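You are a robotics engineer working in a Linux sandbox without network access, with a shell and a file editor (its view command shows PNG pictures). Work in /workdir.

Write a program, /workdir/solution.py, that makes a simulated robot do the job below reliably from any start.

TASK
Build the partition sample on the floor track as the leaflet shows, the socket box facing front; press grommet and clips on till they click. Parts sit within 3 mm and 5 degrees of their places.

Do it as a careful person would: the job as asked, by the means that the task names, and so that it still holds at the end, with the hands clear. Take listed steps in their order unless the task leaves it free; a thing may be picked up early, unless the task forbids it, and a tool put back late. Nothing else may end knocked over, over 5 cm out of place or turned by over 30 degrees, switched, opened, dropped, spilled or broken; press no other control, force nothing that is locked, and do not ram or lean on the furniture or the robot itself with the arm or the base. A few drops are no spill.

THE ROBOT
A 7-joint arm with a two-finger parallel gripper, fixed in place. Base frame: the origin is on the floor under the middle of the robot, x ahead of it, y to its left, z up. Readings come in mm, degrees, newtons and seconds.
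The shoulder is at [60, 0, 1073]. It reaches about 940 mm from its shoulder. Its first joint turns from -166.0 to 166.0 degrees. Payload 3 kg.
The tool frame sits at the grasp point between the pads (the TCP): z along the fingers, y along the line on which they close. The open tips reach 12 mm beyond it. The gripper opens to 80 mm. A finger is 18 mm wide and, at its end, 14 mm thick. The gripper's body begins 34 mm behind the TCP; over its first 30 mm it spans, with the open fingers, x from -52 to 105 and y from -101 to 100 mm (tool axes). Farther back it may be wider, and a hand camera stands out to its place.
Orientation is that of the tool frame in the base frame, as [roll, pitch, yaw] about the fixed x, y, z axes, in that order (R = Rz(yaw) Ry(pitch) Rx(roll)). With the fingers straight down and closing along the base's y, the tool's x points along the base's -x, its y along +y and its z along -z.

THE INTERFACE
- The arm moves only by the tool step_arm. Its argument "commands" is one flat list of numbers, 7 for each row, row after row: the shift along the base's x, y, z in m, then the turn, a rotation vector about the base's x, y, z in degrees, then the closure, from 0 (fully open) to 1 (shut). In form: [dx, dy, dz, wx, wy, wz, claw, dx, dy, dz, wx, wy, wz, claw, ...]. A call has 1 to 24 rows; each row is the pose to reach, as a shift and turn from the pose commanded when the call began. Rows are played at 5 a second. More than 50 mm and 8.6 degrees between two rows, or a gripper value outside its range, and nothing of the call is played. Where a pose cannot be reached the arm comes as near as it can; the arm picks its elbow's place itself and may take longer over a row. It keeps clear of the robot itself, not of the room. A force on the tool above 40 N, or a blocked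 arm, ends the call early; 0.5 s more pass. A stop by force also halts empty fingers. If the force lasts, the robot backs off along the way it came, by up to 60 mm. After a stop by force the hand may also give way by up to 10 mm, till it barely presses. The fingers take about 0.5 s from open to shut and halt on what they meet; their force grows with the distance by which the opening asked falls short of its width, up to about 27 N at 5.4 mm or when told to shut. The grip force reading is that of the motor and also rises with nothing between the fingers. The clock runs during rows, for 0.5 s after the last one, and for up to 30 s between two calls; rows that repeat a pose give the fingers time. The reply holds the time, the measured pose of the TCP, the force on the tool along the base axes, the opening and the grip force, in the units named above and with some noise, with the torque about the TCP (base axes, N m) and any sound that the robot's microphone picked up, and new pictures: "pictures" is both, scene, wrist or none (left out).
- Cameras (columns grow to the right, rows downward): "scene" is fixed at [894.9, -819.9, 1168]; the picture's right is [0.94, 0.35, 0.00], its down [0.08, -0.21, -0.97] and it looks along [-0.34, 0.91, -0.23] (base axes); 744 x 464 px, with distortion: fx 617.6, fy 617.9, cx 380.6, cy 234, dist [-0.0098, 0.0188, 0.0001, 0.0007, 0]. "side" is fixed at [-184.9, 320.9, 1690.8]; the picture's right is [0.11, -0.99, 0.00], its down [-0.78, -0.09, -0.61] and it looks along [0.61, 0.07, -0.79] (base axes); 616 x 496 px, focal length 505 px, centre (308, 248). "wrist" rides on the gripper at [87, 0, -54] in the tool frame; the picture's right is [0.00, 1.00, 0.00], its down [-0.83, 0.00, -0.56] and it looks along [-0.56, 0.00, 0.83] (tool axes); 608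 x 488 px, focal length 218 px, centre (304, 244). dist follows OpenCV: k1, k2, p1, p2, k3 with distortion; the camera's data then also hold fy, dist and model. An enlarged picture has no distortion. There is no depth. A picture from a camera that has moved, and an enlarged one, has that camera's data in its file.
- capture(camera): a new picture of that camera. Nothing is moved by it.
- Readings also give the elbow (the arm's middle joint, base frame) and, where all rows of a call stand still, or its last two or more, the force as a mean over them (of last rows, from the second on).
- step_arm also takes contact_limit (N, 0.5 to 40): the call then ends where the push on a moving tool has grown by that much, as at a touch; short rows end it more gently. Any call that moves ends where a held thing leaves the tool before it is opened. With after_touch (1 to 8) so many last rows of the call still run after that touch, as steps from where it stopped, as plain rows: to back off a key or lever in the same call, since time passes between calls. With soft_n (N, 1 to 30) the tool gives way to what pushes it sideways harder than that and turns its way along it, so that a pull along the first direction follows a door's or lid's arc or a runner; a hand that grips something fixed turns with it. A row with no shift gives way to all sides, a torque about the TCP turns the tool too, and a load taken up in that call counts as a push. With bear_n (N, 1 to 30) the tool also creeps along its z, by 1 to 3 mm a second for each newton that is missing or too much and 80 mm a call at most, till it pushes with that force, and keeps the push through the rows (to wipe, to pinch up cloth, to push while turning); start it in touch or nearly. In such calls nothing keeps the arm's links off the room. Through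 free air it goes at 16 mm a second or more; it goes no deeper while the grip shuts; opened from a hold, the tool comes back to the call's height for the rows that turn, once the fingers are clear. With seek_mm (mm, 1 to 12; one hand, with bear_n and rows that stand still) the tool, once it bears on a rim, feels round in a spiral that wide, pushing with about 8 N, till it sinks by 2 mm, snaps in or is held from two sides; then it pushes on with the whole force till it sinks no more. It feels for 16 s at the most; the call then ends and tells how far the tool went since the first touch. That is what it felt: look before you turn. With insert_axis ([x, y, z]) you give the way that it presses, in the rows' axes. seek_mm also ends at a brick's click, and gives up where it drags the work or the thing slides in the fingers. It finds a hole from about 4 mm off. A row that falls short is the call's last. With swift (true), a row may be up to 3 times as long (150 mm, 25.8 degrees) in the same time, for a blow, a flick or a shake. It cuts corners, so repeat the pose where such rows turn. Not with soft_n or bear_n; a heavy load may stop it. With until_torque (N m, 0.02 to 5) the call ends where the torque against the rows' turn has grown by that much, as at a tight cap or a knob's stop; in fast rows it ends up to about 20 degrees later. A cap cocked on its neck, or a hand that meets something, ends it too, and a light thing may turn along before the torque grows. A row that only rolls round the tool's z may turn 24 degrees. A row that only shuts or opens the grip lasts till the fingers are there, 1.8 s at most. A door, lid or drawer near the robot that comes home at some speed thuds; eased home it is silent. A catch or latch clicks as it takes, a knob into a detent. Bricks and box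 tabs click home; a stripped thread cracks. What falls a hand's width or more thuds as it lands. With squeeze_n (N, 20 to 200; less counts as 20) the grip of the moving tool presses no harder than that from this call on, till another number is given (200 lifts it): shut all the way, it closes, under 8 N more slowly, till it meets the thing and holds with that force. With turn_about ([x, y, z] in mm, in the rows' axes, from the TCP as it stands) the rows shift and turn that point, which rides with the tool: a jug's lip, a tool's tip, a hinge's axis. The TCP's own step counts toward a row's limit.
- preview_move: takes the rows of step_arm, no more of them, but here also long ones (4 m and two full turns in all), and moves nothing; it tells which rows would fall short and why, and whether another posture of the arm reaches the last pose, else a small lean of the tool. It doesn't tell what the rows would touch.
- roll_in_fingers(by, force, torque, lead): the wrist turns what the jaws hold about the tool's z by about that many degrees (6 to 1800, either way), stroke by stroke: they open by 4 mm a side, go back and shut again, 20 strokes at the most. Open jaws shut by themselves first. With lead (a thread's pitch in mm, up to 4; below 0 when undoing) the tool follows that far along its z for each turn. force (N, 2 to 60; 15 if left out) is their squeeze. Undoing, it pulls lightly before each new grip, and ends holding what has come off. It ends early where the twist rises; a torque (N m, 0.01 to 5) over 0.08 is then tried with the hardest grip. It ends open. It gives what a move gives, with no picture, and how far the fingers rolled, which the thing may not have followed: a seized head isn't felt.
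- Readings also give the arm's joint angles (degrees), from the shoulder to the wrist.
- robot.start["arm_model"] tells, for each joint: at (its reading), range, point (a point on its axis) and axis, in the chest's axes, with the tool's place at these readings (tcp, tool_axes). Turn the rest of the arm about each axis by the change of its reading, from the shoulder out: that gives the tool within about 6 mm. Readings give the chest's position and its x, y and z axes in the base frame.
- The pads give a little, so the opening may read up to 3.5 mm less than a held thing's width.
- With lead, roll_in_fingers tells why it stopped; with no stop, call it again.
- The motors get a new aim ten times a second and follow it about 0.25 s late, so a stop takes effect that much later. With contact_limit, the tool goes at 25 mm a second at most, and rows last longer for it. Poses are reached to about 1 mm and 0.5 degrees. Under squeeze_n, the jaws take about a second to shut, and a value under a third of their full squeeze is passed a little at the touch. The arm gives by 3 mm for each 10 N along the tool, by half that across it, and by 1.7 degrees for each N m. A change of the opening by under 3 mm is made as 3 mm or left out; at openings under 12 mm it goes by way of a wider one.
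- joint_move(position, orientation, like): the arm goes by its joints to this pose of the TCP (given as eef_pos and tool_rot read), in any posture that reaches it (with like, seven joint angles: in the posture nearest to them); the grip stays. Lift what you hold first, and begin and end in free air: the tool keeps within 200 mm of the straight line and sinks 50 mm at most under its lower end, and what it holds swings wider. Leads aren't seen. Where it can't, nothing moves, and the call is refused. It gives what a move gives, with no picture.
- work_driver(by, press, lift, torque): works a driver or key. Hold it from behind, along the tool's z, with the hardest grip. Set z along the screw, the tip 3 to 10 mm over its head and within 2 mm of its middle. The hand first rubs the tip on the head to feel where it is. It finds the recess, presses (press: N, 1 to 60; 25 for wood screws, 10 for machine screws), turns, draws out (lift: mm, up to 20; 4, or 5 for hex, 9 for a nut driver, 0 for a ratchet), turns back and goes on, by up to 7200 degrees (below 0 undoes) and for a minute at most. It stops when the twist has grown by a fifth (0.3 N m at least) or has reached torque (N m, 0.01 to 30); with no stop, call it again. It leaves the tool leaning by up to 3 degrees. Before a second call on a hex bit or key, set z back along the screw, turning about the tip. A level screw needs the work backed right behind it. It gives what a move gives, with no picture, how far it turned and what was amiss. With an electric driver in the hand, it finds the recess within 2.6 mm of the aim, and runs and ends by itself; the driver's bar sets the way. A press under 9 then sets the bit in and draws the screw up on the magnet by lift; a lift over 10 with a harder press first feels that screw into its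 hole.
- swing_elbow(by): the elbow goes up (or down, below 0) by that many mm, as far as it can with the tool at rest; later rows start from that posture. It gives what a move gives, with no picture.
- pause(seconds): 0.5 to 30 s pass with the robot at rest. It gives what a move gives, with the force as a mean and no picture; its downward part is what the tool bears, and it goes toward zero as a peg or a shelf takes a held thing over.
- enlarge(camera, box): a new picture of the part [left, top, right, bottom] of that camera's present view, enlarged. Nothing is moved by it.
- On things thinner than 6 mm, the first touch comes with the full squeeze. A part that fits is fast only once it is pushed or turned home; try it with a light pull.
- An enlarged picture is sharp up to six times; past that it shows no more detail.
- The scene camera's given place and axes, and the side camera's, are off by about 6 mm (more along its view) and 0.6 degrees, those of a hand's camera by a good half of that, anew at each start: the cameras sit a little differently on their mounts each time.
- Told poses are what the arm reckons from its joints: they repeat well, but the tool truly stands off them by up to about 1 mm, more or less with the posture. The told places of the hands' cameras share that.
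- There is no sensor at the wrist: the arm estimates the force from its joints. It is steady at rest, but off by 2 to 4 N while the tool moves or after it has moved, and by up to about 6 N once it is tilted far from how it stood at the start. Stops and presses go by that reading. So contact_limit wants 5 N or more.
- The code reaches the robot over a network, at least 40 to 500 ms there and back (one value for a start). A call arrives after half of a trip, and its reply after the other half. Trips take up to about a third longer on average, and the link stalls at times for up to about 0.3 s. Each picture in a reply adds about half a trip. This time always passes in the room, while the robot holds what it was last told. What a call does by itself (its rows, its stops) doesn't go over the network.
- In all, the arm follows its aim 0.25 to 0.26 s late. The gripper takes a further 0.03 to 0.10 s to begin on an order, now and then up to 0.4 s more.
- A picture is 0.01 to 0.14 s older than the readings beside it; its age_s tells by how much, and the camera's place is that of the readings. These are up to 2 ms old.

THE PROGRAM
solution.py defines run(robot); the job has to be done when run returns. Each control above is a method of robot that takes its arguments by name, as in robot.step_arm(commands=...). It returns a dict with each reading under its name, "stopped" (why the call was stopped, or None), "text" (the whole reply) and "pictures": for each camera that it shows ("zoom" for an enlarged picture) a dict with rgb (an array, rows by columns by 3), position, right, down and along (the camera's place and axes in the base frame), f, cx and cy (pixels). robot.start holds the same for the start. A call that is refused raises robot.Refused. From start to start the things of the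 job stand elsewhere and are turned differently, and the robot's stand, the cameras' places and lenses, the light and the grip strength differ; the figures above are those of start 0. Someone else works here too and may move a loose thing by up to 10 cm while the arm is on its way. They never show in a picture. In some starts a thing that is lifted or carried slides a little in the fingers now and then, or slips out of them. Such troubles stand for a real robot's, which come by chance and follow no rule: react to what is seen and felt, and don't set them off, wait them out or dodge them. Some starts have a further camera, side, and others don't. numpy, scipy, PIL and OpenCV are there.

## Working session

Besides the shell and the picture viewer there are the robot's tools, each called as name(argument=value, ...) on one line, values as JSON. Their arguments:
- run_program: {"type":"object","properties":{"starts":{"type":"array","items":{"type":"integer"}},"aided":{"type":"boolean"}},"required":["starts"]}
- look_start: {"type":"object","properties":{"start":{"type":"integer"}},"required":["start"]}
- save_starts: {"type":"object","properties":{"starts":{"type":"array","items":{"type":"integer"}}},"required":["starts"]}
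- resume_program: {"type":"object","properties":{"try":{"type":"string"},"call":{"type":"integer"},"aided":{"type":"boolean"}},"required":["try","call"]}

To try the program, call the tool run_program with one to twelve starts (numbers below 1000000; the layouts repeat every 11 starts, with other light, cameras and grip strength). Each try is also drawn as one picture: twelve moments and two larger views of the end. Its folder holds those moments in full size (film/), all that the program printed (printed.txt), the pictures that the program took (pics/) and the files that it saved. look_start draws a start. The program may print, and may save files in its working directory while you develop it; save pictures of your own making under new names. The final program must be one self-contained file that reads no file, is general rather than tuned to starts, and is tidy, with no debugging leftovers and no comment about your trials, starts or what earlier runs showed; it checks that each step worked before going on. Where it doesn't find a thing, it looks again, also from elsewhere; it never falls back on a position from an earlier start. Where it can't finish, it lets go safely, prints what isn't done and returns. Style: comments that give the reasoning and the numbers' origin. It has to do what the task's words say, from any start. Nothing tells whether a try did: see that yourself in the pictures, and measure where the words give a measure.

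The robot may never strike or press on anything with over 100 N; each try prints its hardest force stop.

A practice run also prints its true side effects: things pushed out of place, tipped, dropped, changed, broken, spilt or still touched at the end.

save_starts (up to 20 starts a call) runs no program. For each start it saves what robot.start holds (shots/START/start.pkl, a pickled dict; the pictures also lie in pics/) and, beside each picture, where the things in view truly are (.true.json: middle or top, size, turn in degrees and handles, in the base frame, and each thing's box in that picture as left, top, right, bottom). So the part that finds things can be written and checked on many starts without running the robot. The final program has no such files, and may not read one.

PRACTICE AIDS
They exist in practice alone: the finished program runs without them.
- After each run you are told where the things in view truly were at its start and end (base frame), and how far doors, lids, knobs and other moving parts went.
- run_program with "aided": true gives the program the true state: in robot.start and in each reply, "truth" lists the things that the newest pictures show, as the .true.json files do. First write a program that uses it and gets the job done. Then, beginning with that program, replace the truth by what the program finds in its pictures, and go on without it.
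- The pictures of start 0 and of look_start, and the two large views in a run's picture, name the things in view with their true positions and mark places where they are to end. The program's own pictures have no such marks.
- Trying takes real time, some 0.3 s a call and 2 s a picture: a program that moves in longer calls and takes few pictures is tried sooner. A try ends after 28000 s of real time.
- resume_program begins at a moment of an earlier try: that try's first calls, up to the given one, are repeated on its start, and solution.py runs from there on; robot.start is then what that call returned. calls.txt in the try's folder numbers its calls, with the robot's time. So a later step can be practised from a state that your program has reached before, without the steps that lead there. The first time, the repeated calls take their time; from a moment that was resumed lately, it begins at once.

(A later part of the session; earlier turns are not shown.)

```bash
cd /workdir && ls runs/048_start95 runs/048_start95/pics | head -20; ls runs/048_start95/pics | wc -l; tail -75 runs/048_start95/calls.txt | cut -c1-260
```

```text
runs/048_start95:
calls.txt
film
film.png
pics
printed.txt
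solution.py

runs/048_start95/pics:
000_scene.json
000_scene.png
000_side.json
000_side.png
000_wrist.json
000_wrist.png
003_zoom.json
003_zoom.png
008_zoom.json
008_zoom.png
012_zoom.json
262
592 1157.7 s step_arm
593 1159.1 s pause
594 1159.5 s enlarge
595 1164.5 s step_arm
596 1165.8 s step_arm
597 1167.2 s pause
598 1167.6 s enlarge
599 1169.5 s step_arm
600 1171.0 s step_arm
601 1172.4 s pause
602 1172.7 s enlarge
603 1174.5 s step_arm
604 1175.7 s step_arm
605 1176.7 s step_arm
606 1177.8 s step_arm
607 1181.0 s step_arm
608 1182.4 s pause
609 1182.8 s enlarge
610 1185.2 s step_arm
611 1187.2 s step_arm
612 1188.5 s step_arm
613 1189.9 s pause
614 1190.3 s enlarge
615 1194.9 s step_arm
616 1196.2 s pause
617 1196.5 s enlarge
618 1201.8 s step_arm
619 1203.5 s swing_elbow
620 1204.9 s pause
621 1205.3 s enlarge
622 1208.6 s step_arm
623 1213.9 s step_arm
624 1215.1 s step_arm
625 1216.2 s step_arm
626 1217.3 s step_arm
627 1218.3 s step_arm
628 1219.7 s pause
629 1220.7 s step_arm
630 1221.8 s step_arm
631 1222.8 s step_arm
632 1224.0 s step_arm
633 1225.0 s step_arm
634 1226.0 s step_arm
635 1227.1 s step_arm
636 1228.3 s step_arm
637 1230.3 s step_arm
638 1231.7 s pause
639 1232.0 s enlarge
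640 1234.8 s step_arm
641 1236.1 s pause
642 1236.5 s enlarge
643 1241.7 s step_arm
644 1243.1 s swing_elbow
645 1244.5 s pause
646 1244.9 s enlarge
647 1247.5 s step_arm
648 1252.9 s step_arm
649 1254.1 s step_arm
650 1255.2 s step_arm
651 1256.2 s step_arm
652 1257.2 s step_arm
653 1258.6 s pause
654 1259.7 s step_arm
655 1260.7 s step_arm
656 1261.8 s step_arm
657 1263.8 s step_arm
658 1265.2 s pause
659 1265.6 s enlarge
660 1268.4 s step_arm
661 1269.8 s pause
662 1270.2 s enlarge
663 1275.4 s step_arm
664 1276.9 s swing_elbow
665 1278.3 s pause
666 1278.7 s enlarge
```

View /workdir/runs/048_start95/film.png

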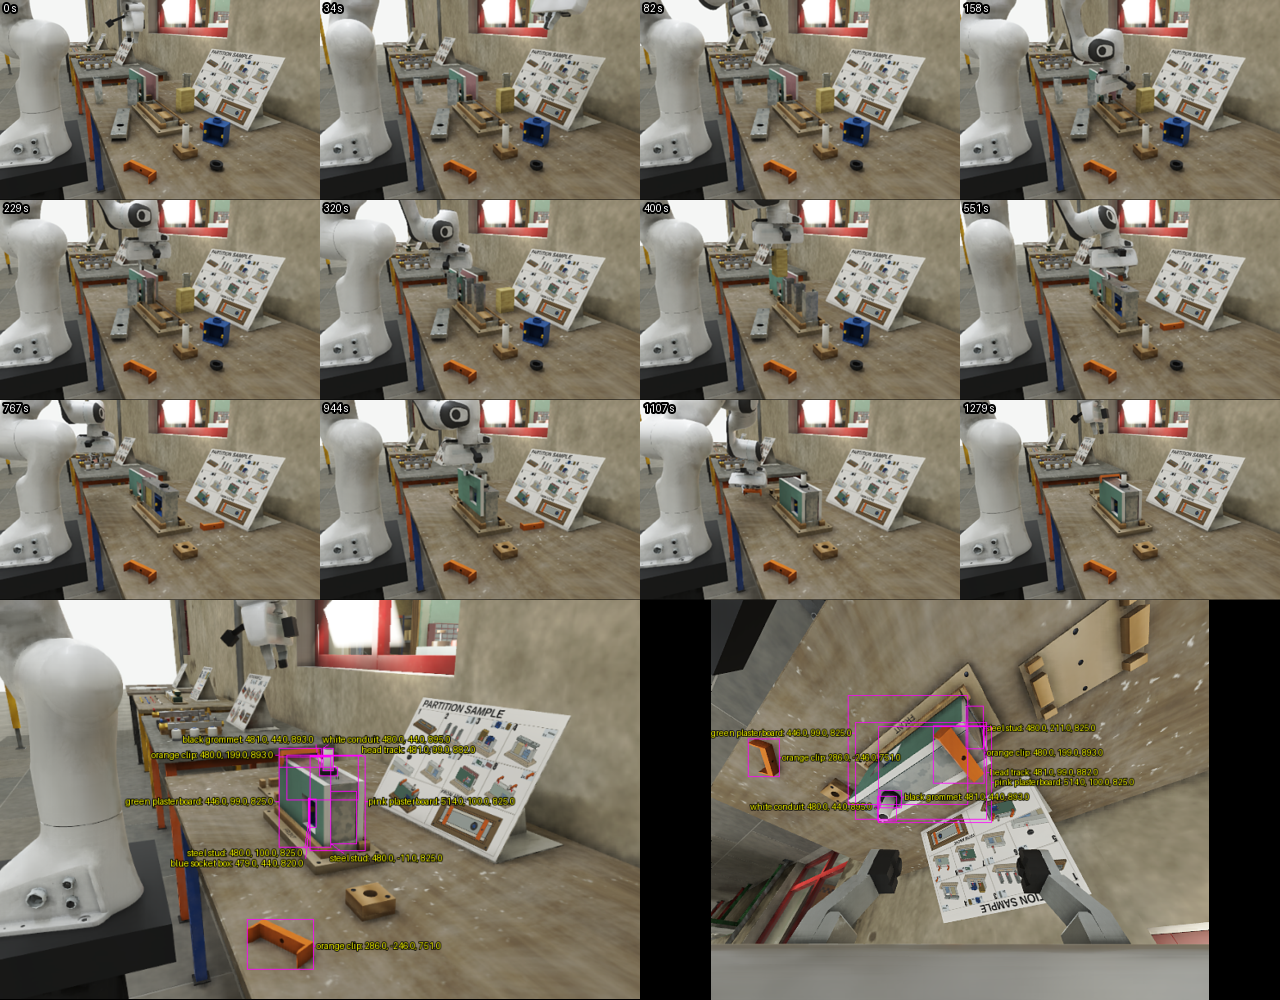

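```bash
cd /workdir && cat mont.py; ls runs/048_start95/pics | tail -32 | grep png; cat mkres.py; cat src/z_dev.py; cat build.sh log.sh
```

```text
import sys
from PIL import Image, ImageDraw
def mont(files, out, cols=3, scale=1.0, labels=None):
    ims=[Image.open(f).convert('RGB') if isinstance(f,str) else (f if isinstance(f,Image.Image) else Image.fromarray(f)) for f in files]
    ims=[i.resize((int(i.width*scale),int(i.height*scale)),Image.LANCZOS) for i in ims]
    w=max(i.width for i in ims);h=max(i.height for i in ims)
    rows=(len(ims)+cols-1)//cols
    M=Image.new('RGB',(w*cols,h*rows))
    d=ImageDraw.Draw(M)
    for k,i in enumerate(ims):
        M.paste(i,((k%cols)*w,(k//cols)*h))
        l=labels[k] if labels else (files[k][-30:] if isinstance(files[k],str) else str(k))
        d.text(((k%cols)*w+3,(k//cols)*h+3),str(l),fill=(255,255,0))
    M.save(out)
if __name__=='__main__':
    mont(sys.argv[4:],sys.argv[1],int(sys.argv[2]),float(sys.argv[3]))
627_zoom.png
634_zoom.png
638_zoom.png
647_zoom.png
652_zoom.png
656_zoom.png
663_zoom.png
668_zoom.png
671_zoom.png
675_zoom.png
694_zoom.png
697_zoom.png
701_zoom.png
714_zoom.png
717_zoom.png
721_zoom.png
"""mkres.py case [body.py] | mkres.py run:index [body.py] -> builds a solution that resumes from a saved state"""
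from drops import *
import base64,os
arg=sys.argv[1]; body=open(sys.argv[2]).read() if len(sys.argv)>2 else ''
if ':' in arg:
    run,i=arg.split(':'); f=open(f'runs/{run}/'+('steps' if i[0]=='s' else 'states')+'.pkl','rb'); i=i.lstrip('s')
    for _ in range(int(i)+1): S=pickle.load(f)
    n=int(run.split('start')[1]); call=[l.split()[0] for l in open(f'runs/{run}/calls.txt') if float(l.split()[1])<=S['time']+.06][-1]
else:
    D=list(load_drops()); d=D[int(arg)]; n=d['n']; run=f'016_start{n}'; k=[x for x in range(len(D)) if D[x]['n']==n].index(int(arg))
    call=[l.split()[0] for l in open(f'runs/{run}/calls.txt') if 'capture' in l][k]
    row=lambda t:(getattr(getattr(t,'kind',None),'name','prop'),t.pose); T=d['things']; P=[t for t in T if hasattr(t,'kind') and t.kind.pinches]
    feet=np.vstack([apply(inv(d['home'])@t.pose,t.shape.corners)[:,:2] for t in T]+[[(-415,-220),(400,200)]])
    S=dict(six=d['views'][0].mount.six,tint=d['views'][0].mount.tint,home=d['home'],bench=d['bench'],trodden=(feet.min(0),feet.max(0)),clicked={'grommet'},
      slots=[t.pose@s for t in T if t.shape is RACK.shape for s in SLOTS],fixtures=[row(t) for t in T if t not in P],parts=[row(t) for t in P],
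      built={pl.name:row(p) for p in P for pl in PLACES if pl.kind is p.kind and max(apart(p.pose,d['home']@pl.pose))<5},
      lost=[(d['kind'].name,shift(*d['spot'][:2,3]-d['home'][:2,3],150)@d['home'])]); S['only']=d['name']
st=pickle.load(open(f'shots/{n}/start.pkl','rb')); w=st['pictures']['wrist']
S['start']={k:st[k] for k in ('arm_model','chest position','chest axes','eef_pos','tool_rot','joint angles','width','grasp_force','wrist_force','ft_torque','stopped','text')}; S['lens']={k:v for k,v in w.items() if k!='rgb'}; S['size']=w['rgb'].shape
open('x_res.py','w').write('''

import base64
S=pickle.loads(base64.b64decode(%r))
KK={k.name:k for k in (BASE,LEAFLET,HOLDER,RACK,STUD,WOOL,BOX,HEAD,GROMMET,CONDUIT,GREEN,PINK,CLIP)}
class Wrap:
    def __init__(s,r): s.r=r; s.start=dict(S['start'],pictures={'wrist':dict(S['lens'],rgb=np.zeros(S['size'],np.uint8))})
    def __getattr__(s,k): return getattr(s.r,k)
_B=Builder
class Builder(_B):
    def __init__(b,robot):
        _B.__init__(b,Wrap(robot)); a=b.arm; a.rest(); a.opening=a.width; a.mount.six,a.mount.tint=S['six'],S['tint']
        mk=lambda k,p: Thing(PROP,p) if k=='prop' else Part(KK[k],p)
        b.fixtures=[mk(*r) for r in S['fixtures']]; b.parts=[mk(*r) for r in S['parts']]; b.base=b.fixtures[0]
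        b.home,b.bench,b.trodden,b.slots,b.clicked,b.tallest=S['home'],S['bench'],S['trodden'],S['slots'],S['clicked'],142
        b.built={n:min(b.parts,key=lambda q:np.abs(q.pose-p).sum()) for n,(k,p) in S['built'].items()}; b.lost=[(KK[k],p) for k,p in S['lost']]
    def survey(b): return []
    def feel_height(b,v): pass
if 'only' in S: PLACES[:]=[PLACE[S['only']]]
'''%base64.b64encode(pickle.dumps(S,2))+body)
os.system('./build.sh x_res.py'); print('try',run,'call',call)
import pickle, time  # DEV
KNOWN = {'stops so far', 'text', 'time_s', 'eef_pos', 'tool_rot', 'wrist_force', 'ft_torque', 'width', 'grasp_force', 'joint angles', 'elbow', 'chest position', 'chest axes', 'pictures', 'truth', 'arm_model', 'mean force', "joints allow a turn about the tool's z of"}  # DEV
KEPT = []; TRACE = 'trace.txt'  # DEV
np.set_printoptions(precision=2, suppress=True, linewidth=170)  # DEV
def trace(*a):  # DEV
    if a[0] != 'reply' or a[1]: print(*a, file=open(TRACE, 'a'))  # DEV
def keep(view, reply):  # DEV
    KEPT.append(1); view.number = len(KEPT)  # DEV
    pic = dict(reply['pictures']['zoom']); pic['rgb'] = cv2.imencode('.png', pic['rgb'])[1]  # DEV
    with open('views.pkl', 'ab') as f: pickle.dump((pic, view.tool, view.width, view.mount.six.copy() if view.mount else None, reply.get('truth')), f)  # DEV
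def truth_parts(truth):  # DEV
    K = {'steel': STUD, 'wool': WOOL, 'blue': BOX, 'head': HEAD, 'white': CONDUIT, 'green': GREEN, 'pink': PINK, 'black': GROMMET, 'orange': CLIP}  # DEV
    out = []  # DEV
    for t in truth:  # DEV
        if t['name'].split()[0] not in K: continue  # DEV
        k = K[t['name'].split()[0]]; P = shift(*t['centre'][:2], t['foot_top_z'][0] - 0.5) @ turn('z', t['yaw'])  # DEV
        if k is CLIP and t['tilt'] > 45: P = P @ shift(z=11) @ turn('y', 90) @ shift(0, 0, -15.5)  # DEV
        out.append(Part(k, P))  # DEV
    return out  # DEV
def six(T): return untwist(T) * [1, 1, 1, 57.3, 57.3, 57.3]  # DEV
def snapshot(b, file='states.pkl'):  # DEV
    row = lambda t: (getattr(getattr(t, 'kind', None), 'name', 'prop'), np.array(b.arm.pose @ t.pose if t.held else t.pose))  # DEV
    state = dict(six=b.arm.mount.six, tint=b.arm.mount.tint, home=b.home, bench=b.bench, trodden=b.trodden, slots=b.slots, clicked=b.clicked, time=b.arm.time,  # DEV
                 fixtures=[row(t) for t in b.fixtures], parts=[row(t) for t in b.parts if not t.held], built={n: row(p) for n, p in b.built.items()},  # DEV
                 lost=[(k.name, p) for k, p in b.lost] + [row(t) for t in b.parts if t.held])  # DEV
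    with open(file, 'ab') as f: pickle.dump(state, f)  # DEV
#!/bin/bash
# build.sh [extra file]: concatenates the sources into solution.py
cd /workdir; cat src/*.py $1 > solution.py; python3 -c "import ast;ast.parse(open('solution.py').read())"
#!/bin/bash
cat runs/$1/trace.txt | grep -v "^travel\|^reply {'stopped': None" | sed 's/np.float64(\([0-9.]\{3,4\}\)[0-9]*)/\1/g; s/: the force on the tool changed by as much.*as far along as the tool got//; s/Agreement(share=\(0.[0-9][0-9]\)[0-9]*, count=\([0-9]*\), offered=\([0-9]*\))/A(\1 \2\/\3)/g; s/  */ /g' | cut -c1-${2:-170}
```

```bash
cd /workdir && P=runs/048_start95/pics; python3 mont.py v/a.png 3 0.7 $P/647_zoom.png $P/652_zoom.png $P/656_zoom.png $P/663_zoom.png $P/668_zoom.png $P/671_zoom.png $P/675_zoom.png $P/694_zoom.png $P/721_zoom.png
```

```text
(no output)
```

View /workdir/v/a.png

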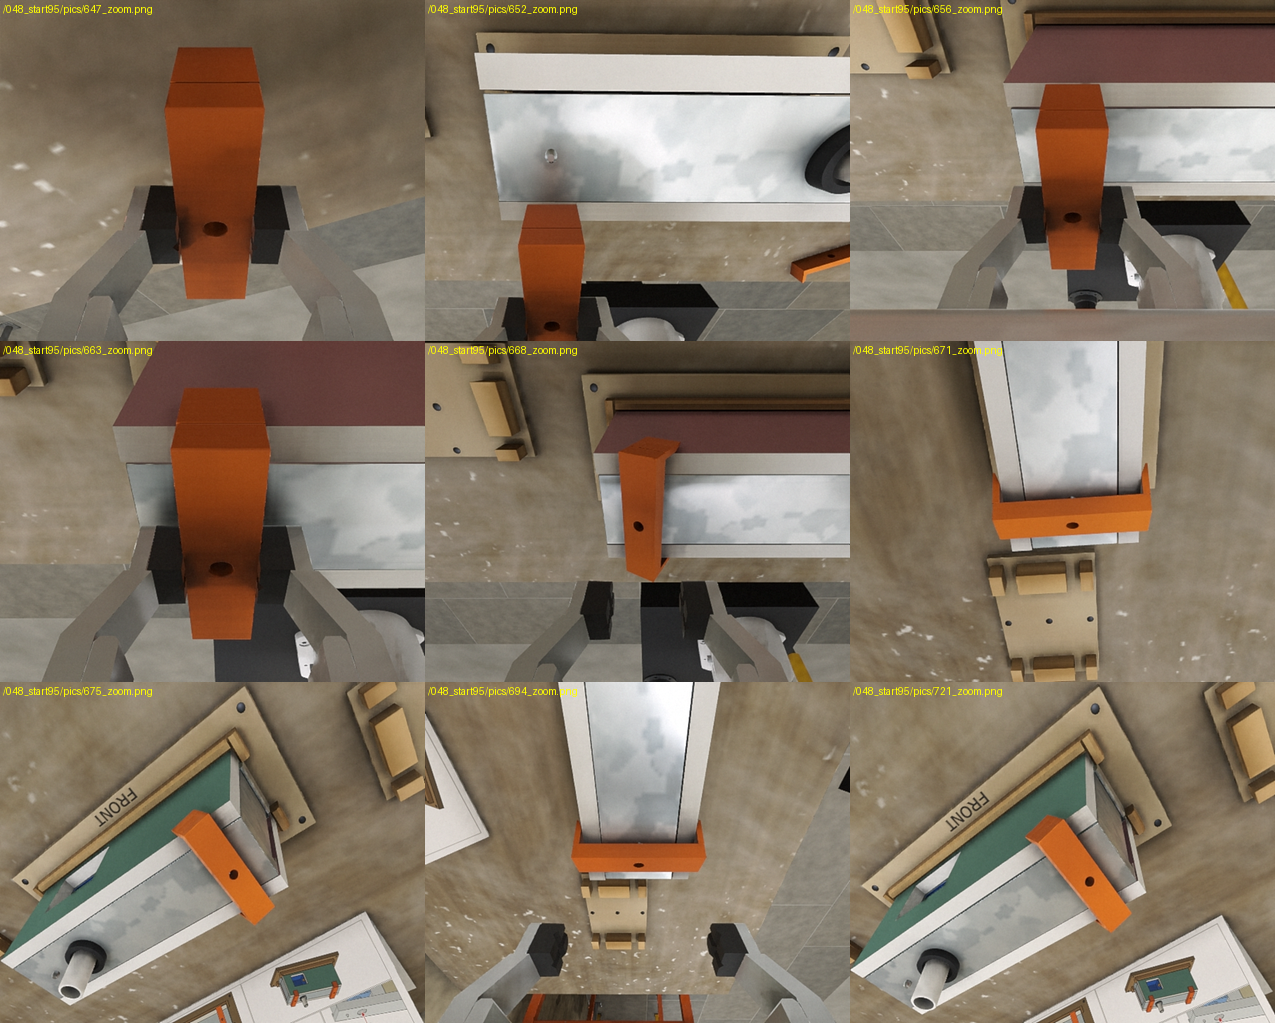

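```bash
cd /workdir && P=runs/048_start95/pics; python3 mont.py v/a.png 3 0.8 $P/668_zoom.png $P/671_zoom.png $P/675_zoom.png $P/714_zoom.png $P/697_zoom.png $P/701_zoom.png; grep -n "clip" runs/037_start8*/trace.txt | grep "down\|press" | sed 's/  */ /g' | cut -c1-200 | head -60
```

```text
runs/037_start85/trace.txt:323:down left clip aim [-0.2 0.89] height 2.7 None [-0.7 -0.2 3.4] [-0.1 -0.03 0.14] 21.4 1
runs/037_start85/trace.txt:329:press left clip over home 2.66 [-0.8 -2.1 1.9] None 1
runs/037_start85/trace.txt:330:press left clip over home 0.96 [-1.2 -1.6 2.9] None 1
runs/037_start85/trace.txt:331:press left clip over home 0.86 [-1.2 -1.8 5.9] None 1
runs/037_start85/trace.txt:332:press left clip over home 0.76 [-1.5 -2.6 9.3] None 1
runs/037_start85/trace.txt:333:press left clip over home 0.76 [-0.8 -2.9 12.7] None 1
runs/037_start85/trace.txt:334:press left clip over home 0.56 [-1. -4.4 16.2] None 1
runs/037_start85/trace.txt:336:press left clip over home -0.24 [-1.6 -6.1 18.7] None 2
runs/037_start85/trace.txt:364:down right clip aim [-0.2 0.16] height 4.3 None [-0.2 -0.7 3. ] [ 0.05 -0.06 0. ] 21.4 2
runs/037_start85/trace.txt:374:press right clip over home 2.24 [-0.3 -0.7 3.4] None 2
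runs/037_start85/trace.txt:375:press right clip over home 2.04 [-0.5 -0.9 6.9] None 2
runs/037_start85/trace.txt:376:press right clip over home 2.14 [-1.3 -2.1 11.3] None 2
runs/037_start85/trace.txt:377:press right clip over home 2.14 [-0.7 -1.5 12.9] None 2
runs/037_start85/trace.txt:378:press right clip over home 2.04 [-2.1 -3.7 18.7] None 2
runs/037_start85/trace.txt:380:press right clip over home 1.04 [-2.9 -4.2 18.5] None 3
runs/037_start86/trace.txt:472:down left clip aim [-0.18 0.61] height 3.9 None [ 2.1 0.1 -1.9] [0.05 0.14 0.22] 21.5 1
runs/037_start86/trace.txt:478:press left clip over home 1.91 [ 2. -1.3 -0.9] None 1
runs/037_start86/trace.txt:479:press left clip over home 1.31 [ 1.4 -0.5 2.5] None 1
runs/037_start86/trace.txt:480:press left clip over home 1.31 [ 1.1 -1.3 6. ] None 1
runs/037_start86/trace.txt:481:press left clip over home 1.21 [ 1.2 -0.7 9.5] None 1
runs/037_start86/trace.txt:482:press left clip over home 1.21 [ 0.6 -2. 13.4] None 1
runs/037_start86/trace.txt:483:press left clip over home 1.21 [ 1.6 -3.7 17.4] None 1
runs/037_start86/trace.txt:484:press left clip over home 1.11 [ 0.1 -4.7 21.2] None 1
runs/037_start86/trace.txt:486:press left clip over home 0.21 [ 1.9 -0.8 -0.9] stopped in row 1: the force on the tool passed its limit at 40 N (the readings are from after the stop); the commanded po
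runs/037_start86/trace.txt:527:down right clip aim [-0.18 -0.33] height 4.0 None [ 2.2 0.3 -0.2] [-0.13 0.11 0.12] 21.5 2
runs/037_start86/trace.txt:534:press right clip over home 2.28 [ 2.2 -0.1 0.2] None 2
runs/037_start86/trace.txt:535:press right clip over home 1.18 [ 3.4 -0.1 1. ] None 2
runs/037_start86/trace.txt:536:press right clip over home 1.08 [ 2.9 -0.7 4.3] None 2
runs/037_start86/trace.txt:537:press right clip over home 1.08 [ 1.9 -1.8 9. ] None 2
runs/037_start86/trace.txt:538:press right clip over home 1.08 [ 1.2 -2.3 13.5] None 2
runs/037_start86/trace.txt:539:press right clip over home 1.18 [ 0.6 -3.4 17. ] None 2
runs/037_start86/trace.txt:541:press right clip over home 0.08 [-1.4 -3.6 21.3] None 3
runs/037_start87/trace.txt:334:down left clip aim [-0.18 -0.54] height 4.5 None [1.9 0.8 1.1] [-0.13 0.1 0.09] 21.2 1
runs/037_start87/trace.txt:340:press left clip over home 1.93 [ 0.9 0.4 -0.5] None 1
runs/037_start87/trace.txt:341:press left clip over home 0.13 [1.9 0.9 1.1] None 1
runs/037_start87/trace.txt:342:press left clip over home 0.03 [1.6 0.8 3.9] None 1
runs/037_start87/trace.txt:343:press left clip over home -0.17 [ 1.3 -0.3 7.6] None 1
runs/037_start87/trace.txt:344:press left clip over home -0.17 [ 1.1 -1.8 11.8] None 1
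runs/037_start87/trace.txt:345:press left clip over home -0.27 [ 1.3 -2.4 14.7] None 1
runs/037_start87/trace.txt:347:press left clip over home -0.97 [ 0.2 -2. 17.4] None 2
runs/037_start87/trace.txt:388:down right clip aim [-0.18 -0.66] height 3.6 None [0.7 1.8 0.1] [-0.25 0.2 0.08] 21.2 2
runs/037_start87/trace.txt:395:press right clip over home 2.69 [1.2 2.1 0.1] None 2
runs/037_start87/trace.txt:396:press right clip over home 1.79 [1.1 1.6 2.4] None 2
runs/037_start87/trace.txt:397:press right clip over home 1.69 [1.4 0.9 5.1] None 2
runs/037_start87/trace.txt:398:press right clip over home 1.59 [ 0.6 -1.2 9.4] None 2
runs/037_start87/trace.txt:400:press right clip over home 0.59 [-0.7 -0.3 11.7] None 3
runs/037_start88/trace.txt:348:down left clip aim [-0.27 0.94] height 4.6 None [3.5 0.1 1.3] [-0.13 0.42 -0.02] 21.4 1
runs/037_start88/trace.txt:354:press left clip over home 2.47 [ 2. -0.5 -0.2] None 1
runs/037_start88/trace.txt:355:press left clip over home 1.57 [1.8 0.1 1.8] None 1
runs/037_start88/trace.txt:356:press left clip over home 1.57 [ 2.1 -1. 5.5] None 1
runs/037_start88/trace.txt:357:press left clip over home 1.27 [ 1.4 -2.3 9.7] None 1
runs/037_start88/trace.txt:358:press left clip over home 1.27 [ 2.2 -2.3 13.4] None 1
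runs/037_start88/trace.txt:359:press left clip over home 1.17 [ 1.9 -2.9 15.5] None 1
runs/037_start88/trace.txt:361:press left clip over home 0.57 [-0.2 -5.3 21.9] None 2
runs/037_start88/trace.txt:401:down right clip aim [-0.27 0.98] height 3.8 None [3. 0.7 0.4] [-0.04 0.32 0.08] 21.4 2
runs/037_start88/trace.txt:407:press right clip over home 1.98 [ 2. 0.6 -0.2] None 2
runs/037_start88/trace.txt:408:press right clip over home 1.28 [1.6 0.4 2.5] None 2
runs/037_start88/trace.txt:409:press right clip over home 1.18 [ 1.6 -1.6 6.5] None 2
runs/037_start88/trace.txt:410:press right clip over home 0.88 [-0.2 -1.7 10.4] None 2
runs/037_start88/trace.txt:412:press right clip over home -0.22 [-0.1 -1.6 12.8] None 3
```

View /workdir/v/a.png

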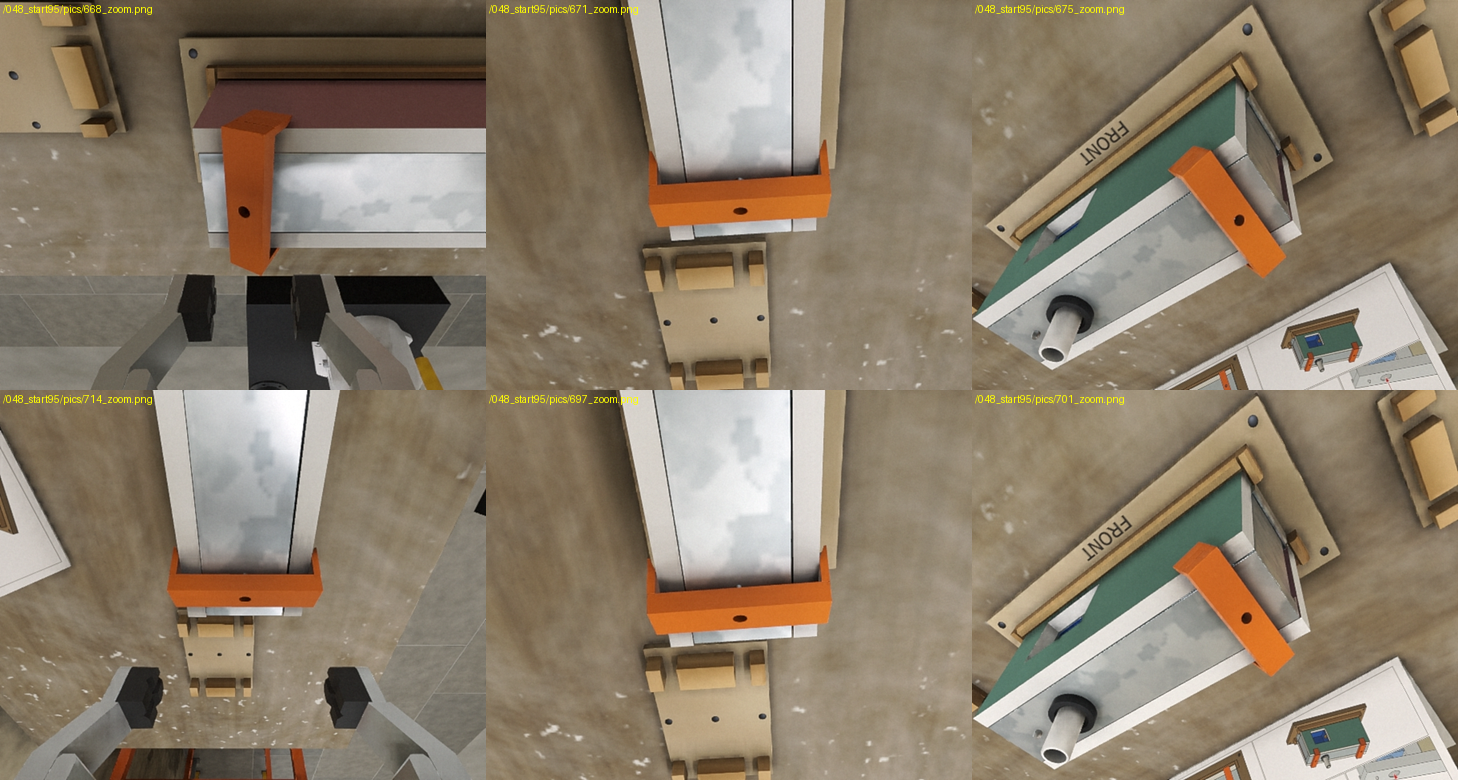

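View /workdir/runs/048_start94/film.png

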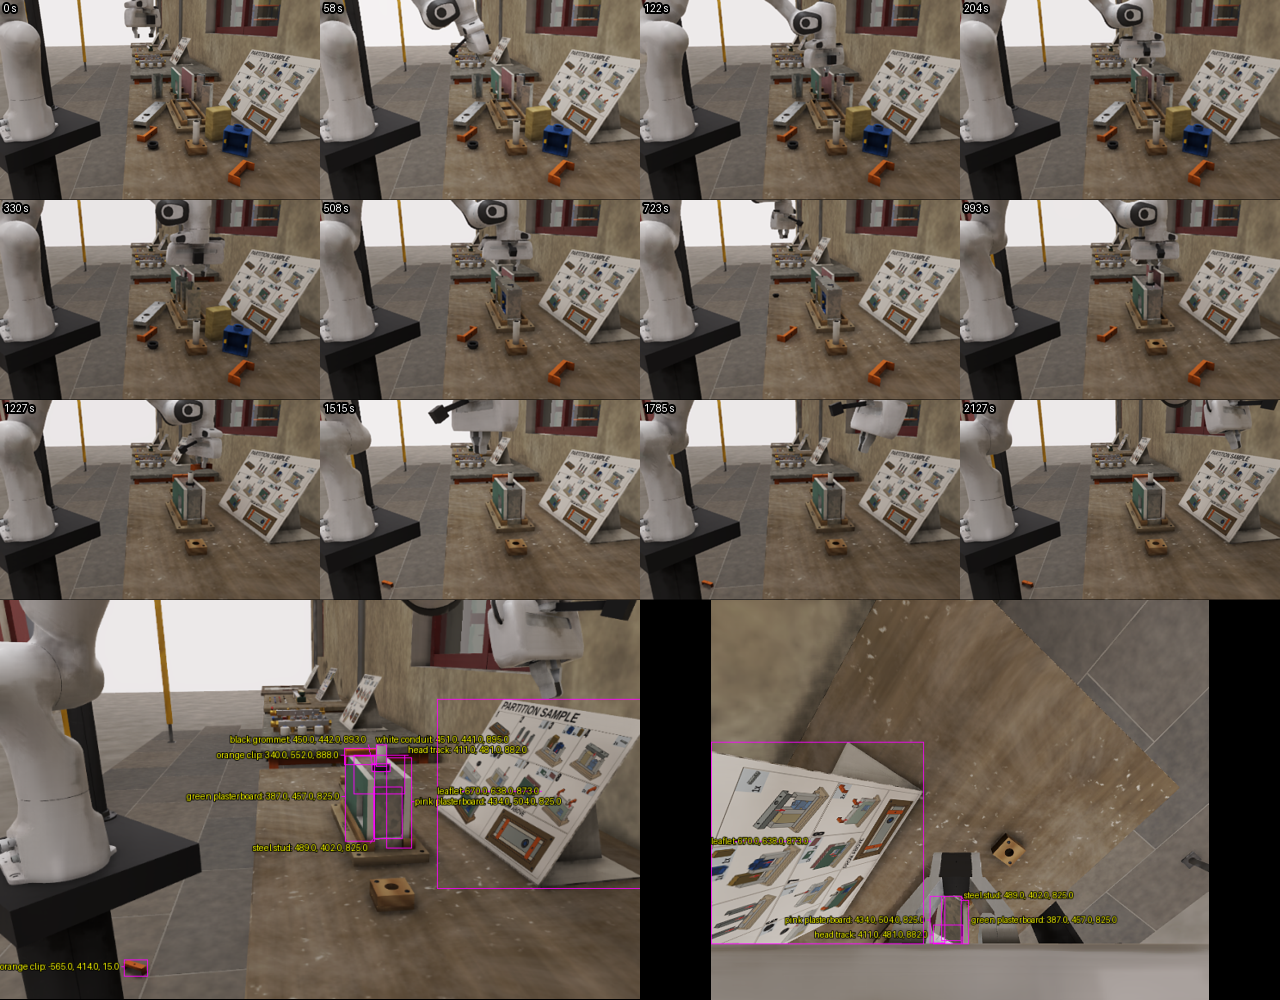

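```bash
cd /workdir && cat > t60.py <<'E'
import json,glob,sys,numpy as np
run=sys.argv[1]; a,b=map(int,sys.argv[2:4])
calls=[l.split() for l in open(f'runs/{run}/calls.txt')]
enl=[c for c in calls if c[3]=='enlarge']
fs=sorted(glob.glob(f'runs/{run}/pics/*_zoom.json'),key=lambda f:int(f.split('/')[-1].split('_')[0]))
print(len(enl),len(fs))
for c,f in list(zip(enl,fs))[a:b]:
    d=json.load(open(f)); print(c[0],c[1],f.split('/')[-1],np.round(d['position']),np.round(d['along'],2),round(d['f']))
E
python3 t60.py 048_start94 0 1; python3 t60.py 048_start94 -115 -70
```

```text
218 218
3 4.8 003_zoom.json [ 296.  194. 1190.] [ 0.44  0.35 -0.83] 218
218 218
525 946.5 574_zoom.json [ 445.  332. 1069.] [-0.29  0.63 -0.72] 306
528 952.9 577_zoom.json [ 245.  472. 1068.] [ 0.7  -0.06 -0.71] 310
532 963.0 581_zoom.json [ 292.  702. 1003.] [-0.39  0.4  -0.83] 218
535 967.2 584_zoom.json [291. 702. 963.] [-0.4   0.39 -0.83] 250
544 978.4 593_zoom.json [292. 702. 975.] [-0.4   0.4  -0.83] 231
549 997.8 599_zoom.json [498. 448. 984.] [-0.4   0.39 -0.83] 218
556 1006.2 606_zoom.json [495. 444. 961.] [-0.4   0.4  -0.82] 231
561 1012.3 611_zoom.json [ 494.  443. 1014.] [-0.4   0.4  -0.82] 218
564 1015.9 614_zoom.json [ 491.  378. 1069.] [-0.28  0.63 -0.72] 305
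567 1022.2 617_zoom.json [ 294.  523. 1069.] [ 0.69 -0.08 -0.72] 309
572 1040.4 622_zoom.json [528. 214. 921.] [-0.88 -0.19 -0.44] 218
576 1049.0 627_zoom.json [527. 214. 793.] [-0.88 -0.19 -0.44] 511
585 1060.1 636_zoom.json [515. 212. 807.] [-0.88 -0.19 -0.44] 403
590 1078.5 641_zoom.json [ 71. 528. 892.] [-0.06 -0.23 -0.97] 403
598 1089.5 649_zoom.json [ 77. 544. 903.] [-0.06 -0.23 -0.97] 388
605 1104.4 657_zoom.json [198. 496. 967.] [-0.56  0.13 -0.82] 218
609 1112.6 661_zoom.json [197. 495. 849.] [-0.56  0.14 -0.82] 544
618 1124.2 670_zoom.json [196. 495. 860.] [-0.55  0.13 -0.83] 472
623 1133.3 675_zoom.json [ 359.  572. 1007.] [-0.39 -0.4  -0.83] 310
629 1140.4 681_zoom.json [401. 614. 990.] [-0.4  -0.4  -0.83] 346
636 1149.1 688_zoom.json [400. 613. 962.] [-0.39 -0.39 -0.83] 470
641 1155.3 693_zoom.json [ 400.  613. 1017.] [-0.39 -0.4  -0.83] 361
658 1175.6 711_zoom.json [ 399.  491. 1014.] [-0.4   0.39 -0.83] 295
663 1200.3 716_zoom.json [745. 123. 969.] [ 0.02  0.56 -0.83] 224
667 1209.0 720_zoom.json [747. 122. 842.] [ 0.02  0.56 -0.83] 538
676 1220.6 729_zoom.json [746. 123. 847.] [ 0.03  0.56 -0.83] 460
681 1238.9 735_zoom.json [-23. 538. 846.] [ 0.4   0.4  -0.82] 459
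689 1250.2 743_zoom.json [-22. 538. 871.] [ 0.4   0.4  -0.83] 408
696 1274.0 750_zoom.json [-66. 636. 921.] [ 0.67 -0.66 -0.36] 218
700 1283.3 754_zoom.json [-67. 637. 783.] [ 0.66 -0.66 -0.36] 505
709 1294.6 764_zoom.json [-57. 627. 799.] [ 0.66 -0.66 -0.36] 402
715 1308.0 770_zoom.json [  43.  586. 1141.] [-0.01  0.24 -0.97] 288
718 1312.8 773_zoom.json [ 164.  523. 1117.] [-0.49  0.27 -0.83] 301
721 1319.2 776_zoom.json [ -76.  514. 1116.] [ 0.48  0.3  -0.82] 303
725 1328.9 780_zoom.json [ 107.  710. 1117.] [-0.27 -0.5  -0.82] 303
728 1348.8 783_zoom.json [  52.  617. 1136.] [-0.01  0.41 -0.91] 293
731 1353.3 786_zoom.json [ 171.  621. 1116.] [-0.49  0.27 -0.83] 301
734 1359.8 789_zoom.json [ -69.  615. 1117.] [ 0.48  0.29 -0.83] 303
738 1369.3 794_zoom.json [ 118.  808. 1116.] [-0.28 -0.49 -0.83] 302
742 1390.6 798_zoom.json [ 332.  403. 1141.] [ 0.14  0.2  -0.97] 291
745 1395.5 801_zoom.json [ 394.  280. 1116.] [-0.24  0.5  -0.83] 301
748 1401.8 804_zoom.json [ 194.  414. 1116.] [ 0.56 -0.04 -0.83] 302
752 1411.5 808_zoom.json [ 457.  465. 1117.] [-0.5  -0.24 -0.83] 301
755 1430.1 811_zoom.json [ 217.  704. 1087.] [ 0.15  0.68 -0.72] 320
758 1434.3 814_zoom.json [ 400.  681. 1047.] [-0.44  0.68 -0.59] 335
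```

```bash
cd /workdir && python3 t60.py 048_start93 -26 200; grep -h "^plan\|^detour\|TROUBLE\|^found\|^calibrated" runs/037_start85/trace.txt | cut -c1-150 | sed -n 1,50p; ls -d runs/02[047]_* runs/037_* | wc -l
```

```text
64 64
179 463.3 211_zoom.json [667.  41. 968.] [-0.22  0.52 -0.83] 218
182 468.4 214_zoom.json [668.  41. 924.] [-0.23  0.51 -0.83] 523
191 482.9 224_zoom.json [666.  42. 924.] [-0.22  0.51 -0.83] 407
196 493.8 229_zoom.json [ 461.  350. 1070.] [-0.39  0.38 -0.84] 358
201 500.8 234_zoom.json [ 502.  392. 1052.] [-0.39  0.38 -0.84] 305
209 516.8 243_zoom.json [504. 387. 925.] [-0.4   0.4  -0.82] 408
214 524.7 248_zoom.json [503. 388. 991.] [-0.4   0.4  -0.82] 330
218 536.1 253_zoom.json [708. 160. 960.] [ 0.63 -0.01 -0.77] 218
221 542.7 256_zoom.json [706. 160. 884.] [ 0.63 -0.01 -0.77] 489
225 549.7 260_zoom.json [ 666.  126. 1115.] [ 0.55  0.12 -0.82] 304
228 555.1 263_zoom.json [ 758.   26. 1116.] [ 0.18  0.53 -0.83] 303
231 562.4 266_zoom.json [ 708.  260. 1115.] [ 0.38 -0.42 -0.82] 304
235 573.0 271_zoom.json [ 870.  136. 1134.] [-0.39  0.13 -0.91] 296
240 595.2 277_zoom.json [ 714.   80. 1016.] [ 0.7   0.08 -0.71] 668
243 601.0 280_zoom.json [ 819.  -34. 1016.] [ 0.16  0.68 -0.72] 752
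247 610.6 284_zoom.json [756. 103. 960.] [ 0.63 -0.04 -0.77] 218
250 617.2 287_zoom.json [756. 104. 884.] [ 0.63 -0.04 -0.78] 489
259 630.8 297_zoom.json [758. 104. 892.] [ 0.63 -0.04 -0.78] 413
263 638.9 301_zoom.json [ 658.  149. 1115.] [ 0.55  0.14 -0.82] 304
266 644.5 304_zoom.json [ 755.   51. 1116.] [ 0.16  0.54 -0.83] 303
269 651.8 307_zoom.json [ 696.  282. 1115.] [ 0.39 -0.4  -0.83] 302
273 662.6 312_zoom.json [ 861.  165. 1134.] [-0.39  0.12 -0.91] 295
277 687.7 316_zoom.json [810.  93. 968.] [ 0.81  0.1  -0.58] 689
280 691.7 319_zoom.json [816.  63. 969.] [ 0.78  0.24 -0.58] 747
283 697.5 323_zoom.json [808. 124. 969.] [ 0.81 -0.04 -0.58] 651
286 707.0 326_zoom.json [ 946.  141. 1029.] [-0.07  0.04 -1.  ] 596
calibrated [339.91 550.58 757.04] -45.0406789525826 [-1.6   1.58  1.73 -0.14 -0.19  0.21] Agreement(share=0.8514324664638799, count=7311, offered=7311
found green board [115.79 786.27 813.97] -45.03471973806917 [ 0. -0.  1.]
found pink board [161.15 831.7  814.11] -45.05579826392016 [ 0. -0.  1.]
found head track [211.66 454.29 756.02] 160.7146202977045 [-0.  0.  1.]
found wool [676.44 237.63 791.6 ] 119.65198280030582 [-0. -0.  1.]
found box [668.59 409.24 781.81] 139.03766852958086 [-0. -0.  1.]
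found conduit [527.29 313.42 791.94] -68.8232179914378 [ 0. -0.  1.]
found stud [104.15 660.   803.72] -25.361680603699217 [-0. -0.  1.]
found stud [ 61.17 554.06 803.86] 177.26185555735933 [ 0. -0.  1.]
found stud [296.47 796.26 804.3 ] -134.4513471970837 [-0.  0.  1.]
found clip [526.13 424.09 750.15] -80.44312876793086 [-1. -0.  0.]
found clip [575.43 229.52 750.16] -93.77643995902298 [-1. -0. -0.]
found grommet [430.78 651.59 747.32] 57.40345000527478 [-0. -0.  1.]
plan left stud cost 1.4 48 22.0 [  0.     0.   119.99]
plan middle stud cost 1.4 48 22.0 [  0.     0.   119.99]
plan right stud cost 2.1 48 22.0 [  1.33   0.   121.5 ]
plan wool cost 1.3 46 22.0 [-0.    0.   93.49]
plan socket box cost 3.5 47.0 12.0 [ 0.21 -0.   72.68]
plan head track cost 2.1 53 22.0 [-0.    0.   16.97]
plan grommet cost 5.8 35 7.0 [ 1.54 -0.89 21.58]
plan conduit cost 1.6 20 22.0 [-0.  0. 80.]
plan green board cost 3.1 12.5 9.5 [  0.   -0.  136.5]
plan pink board cost 6.0 12.5 9.5 [  6.77  -0.   138.26]
detour clip cost 15.4 4.2 9.5 [-18.02 -42.5   10.96]
plan left clip cost 3.0 22.0 12.0 [ 0.    0.   30.98]
detour clip cost 15.4 4.2 9.5 [-17.38 -42.5   10.57]
plan right clip cost 3.9 22.0 12.0 [ 0.   23.81 30.98]
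31
```

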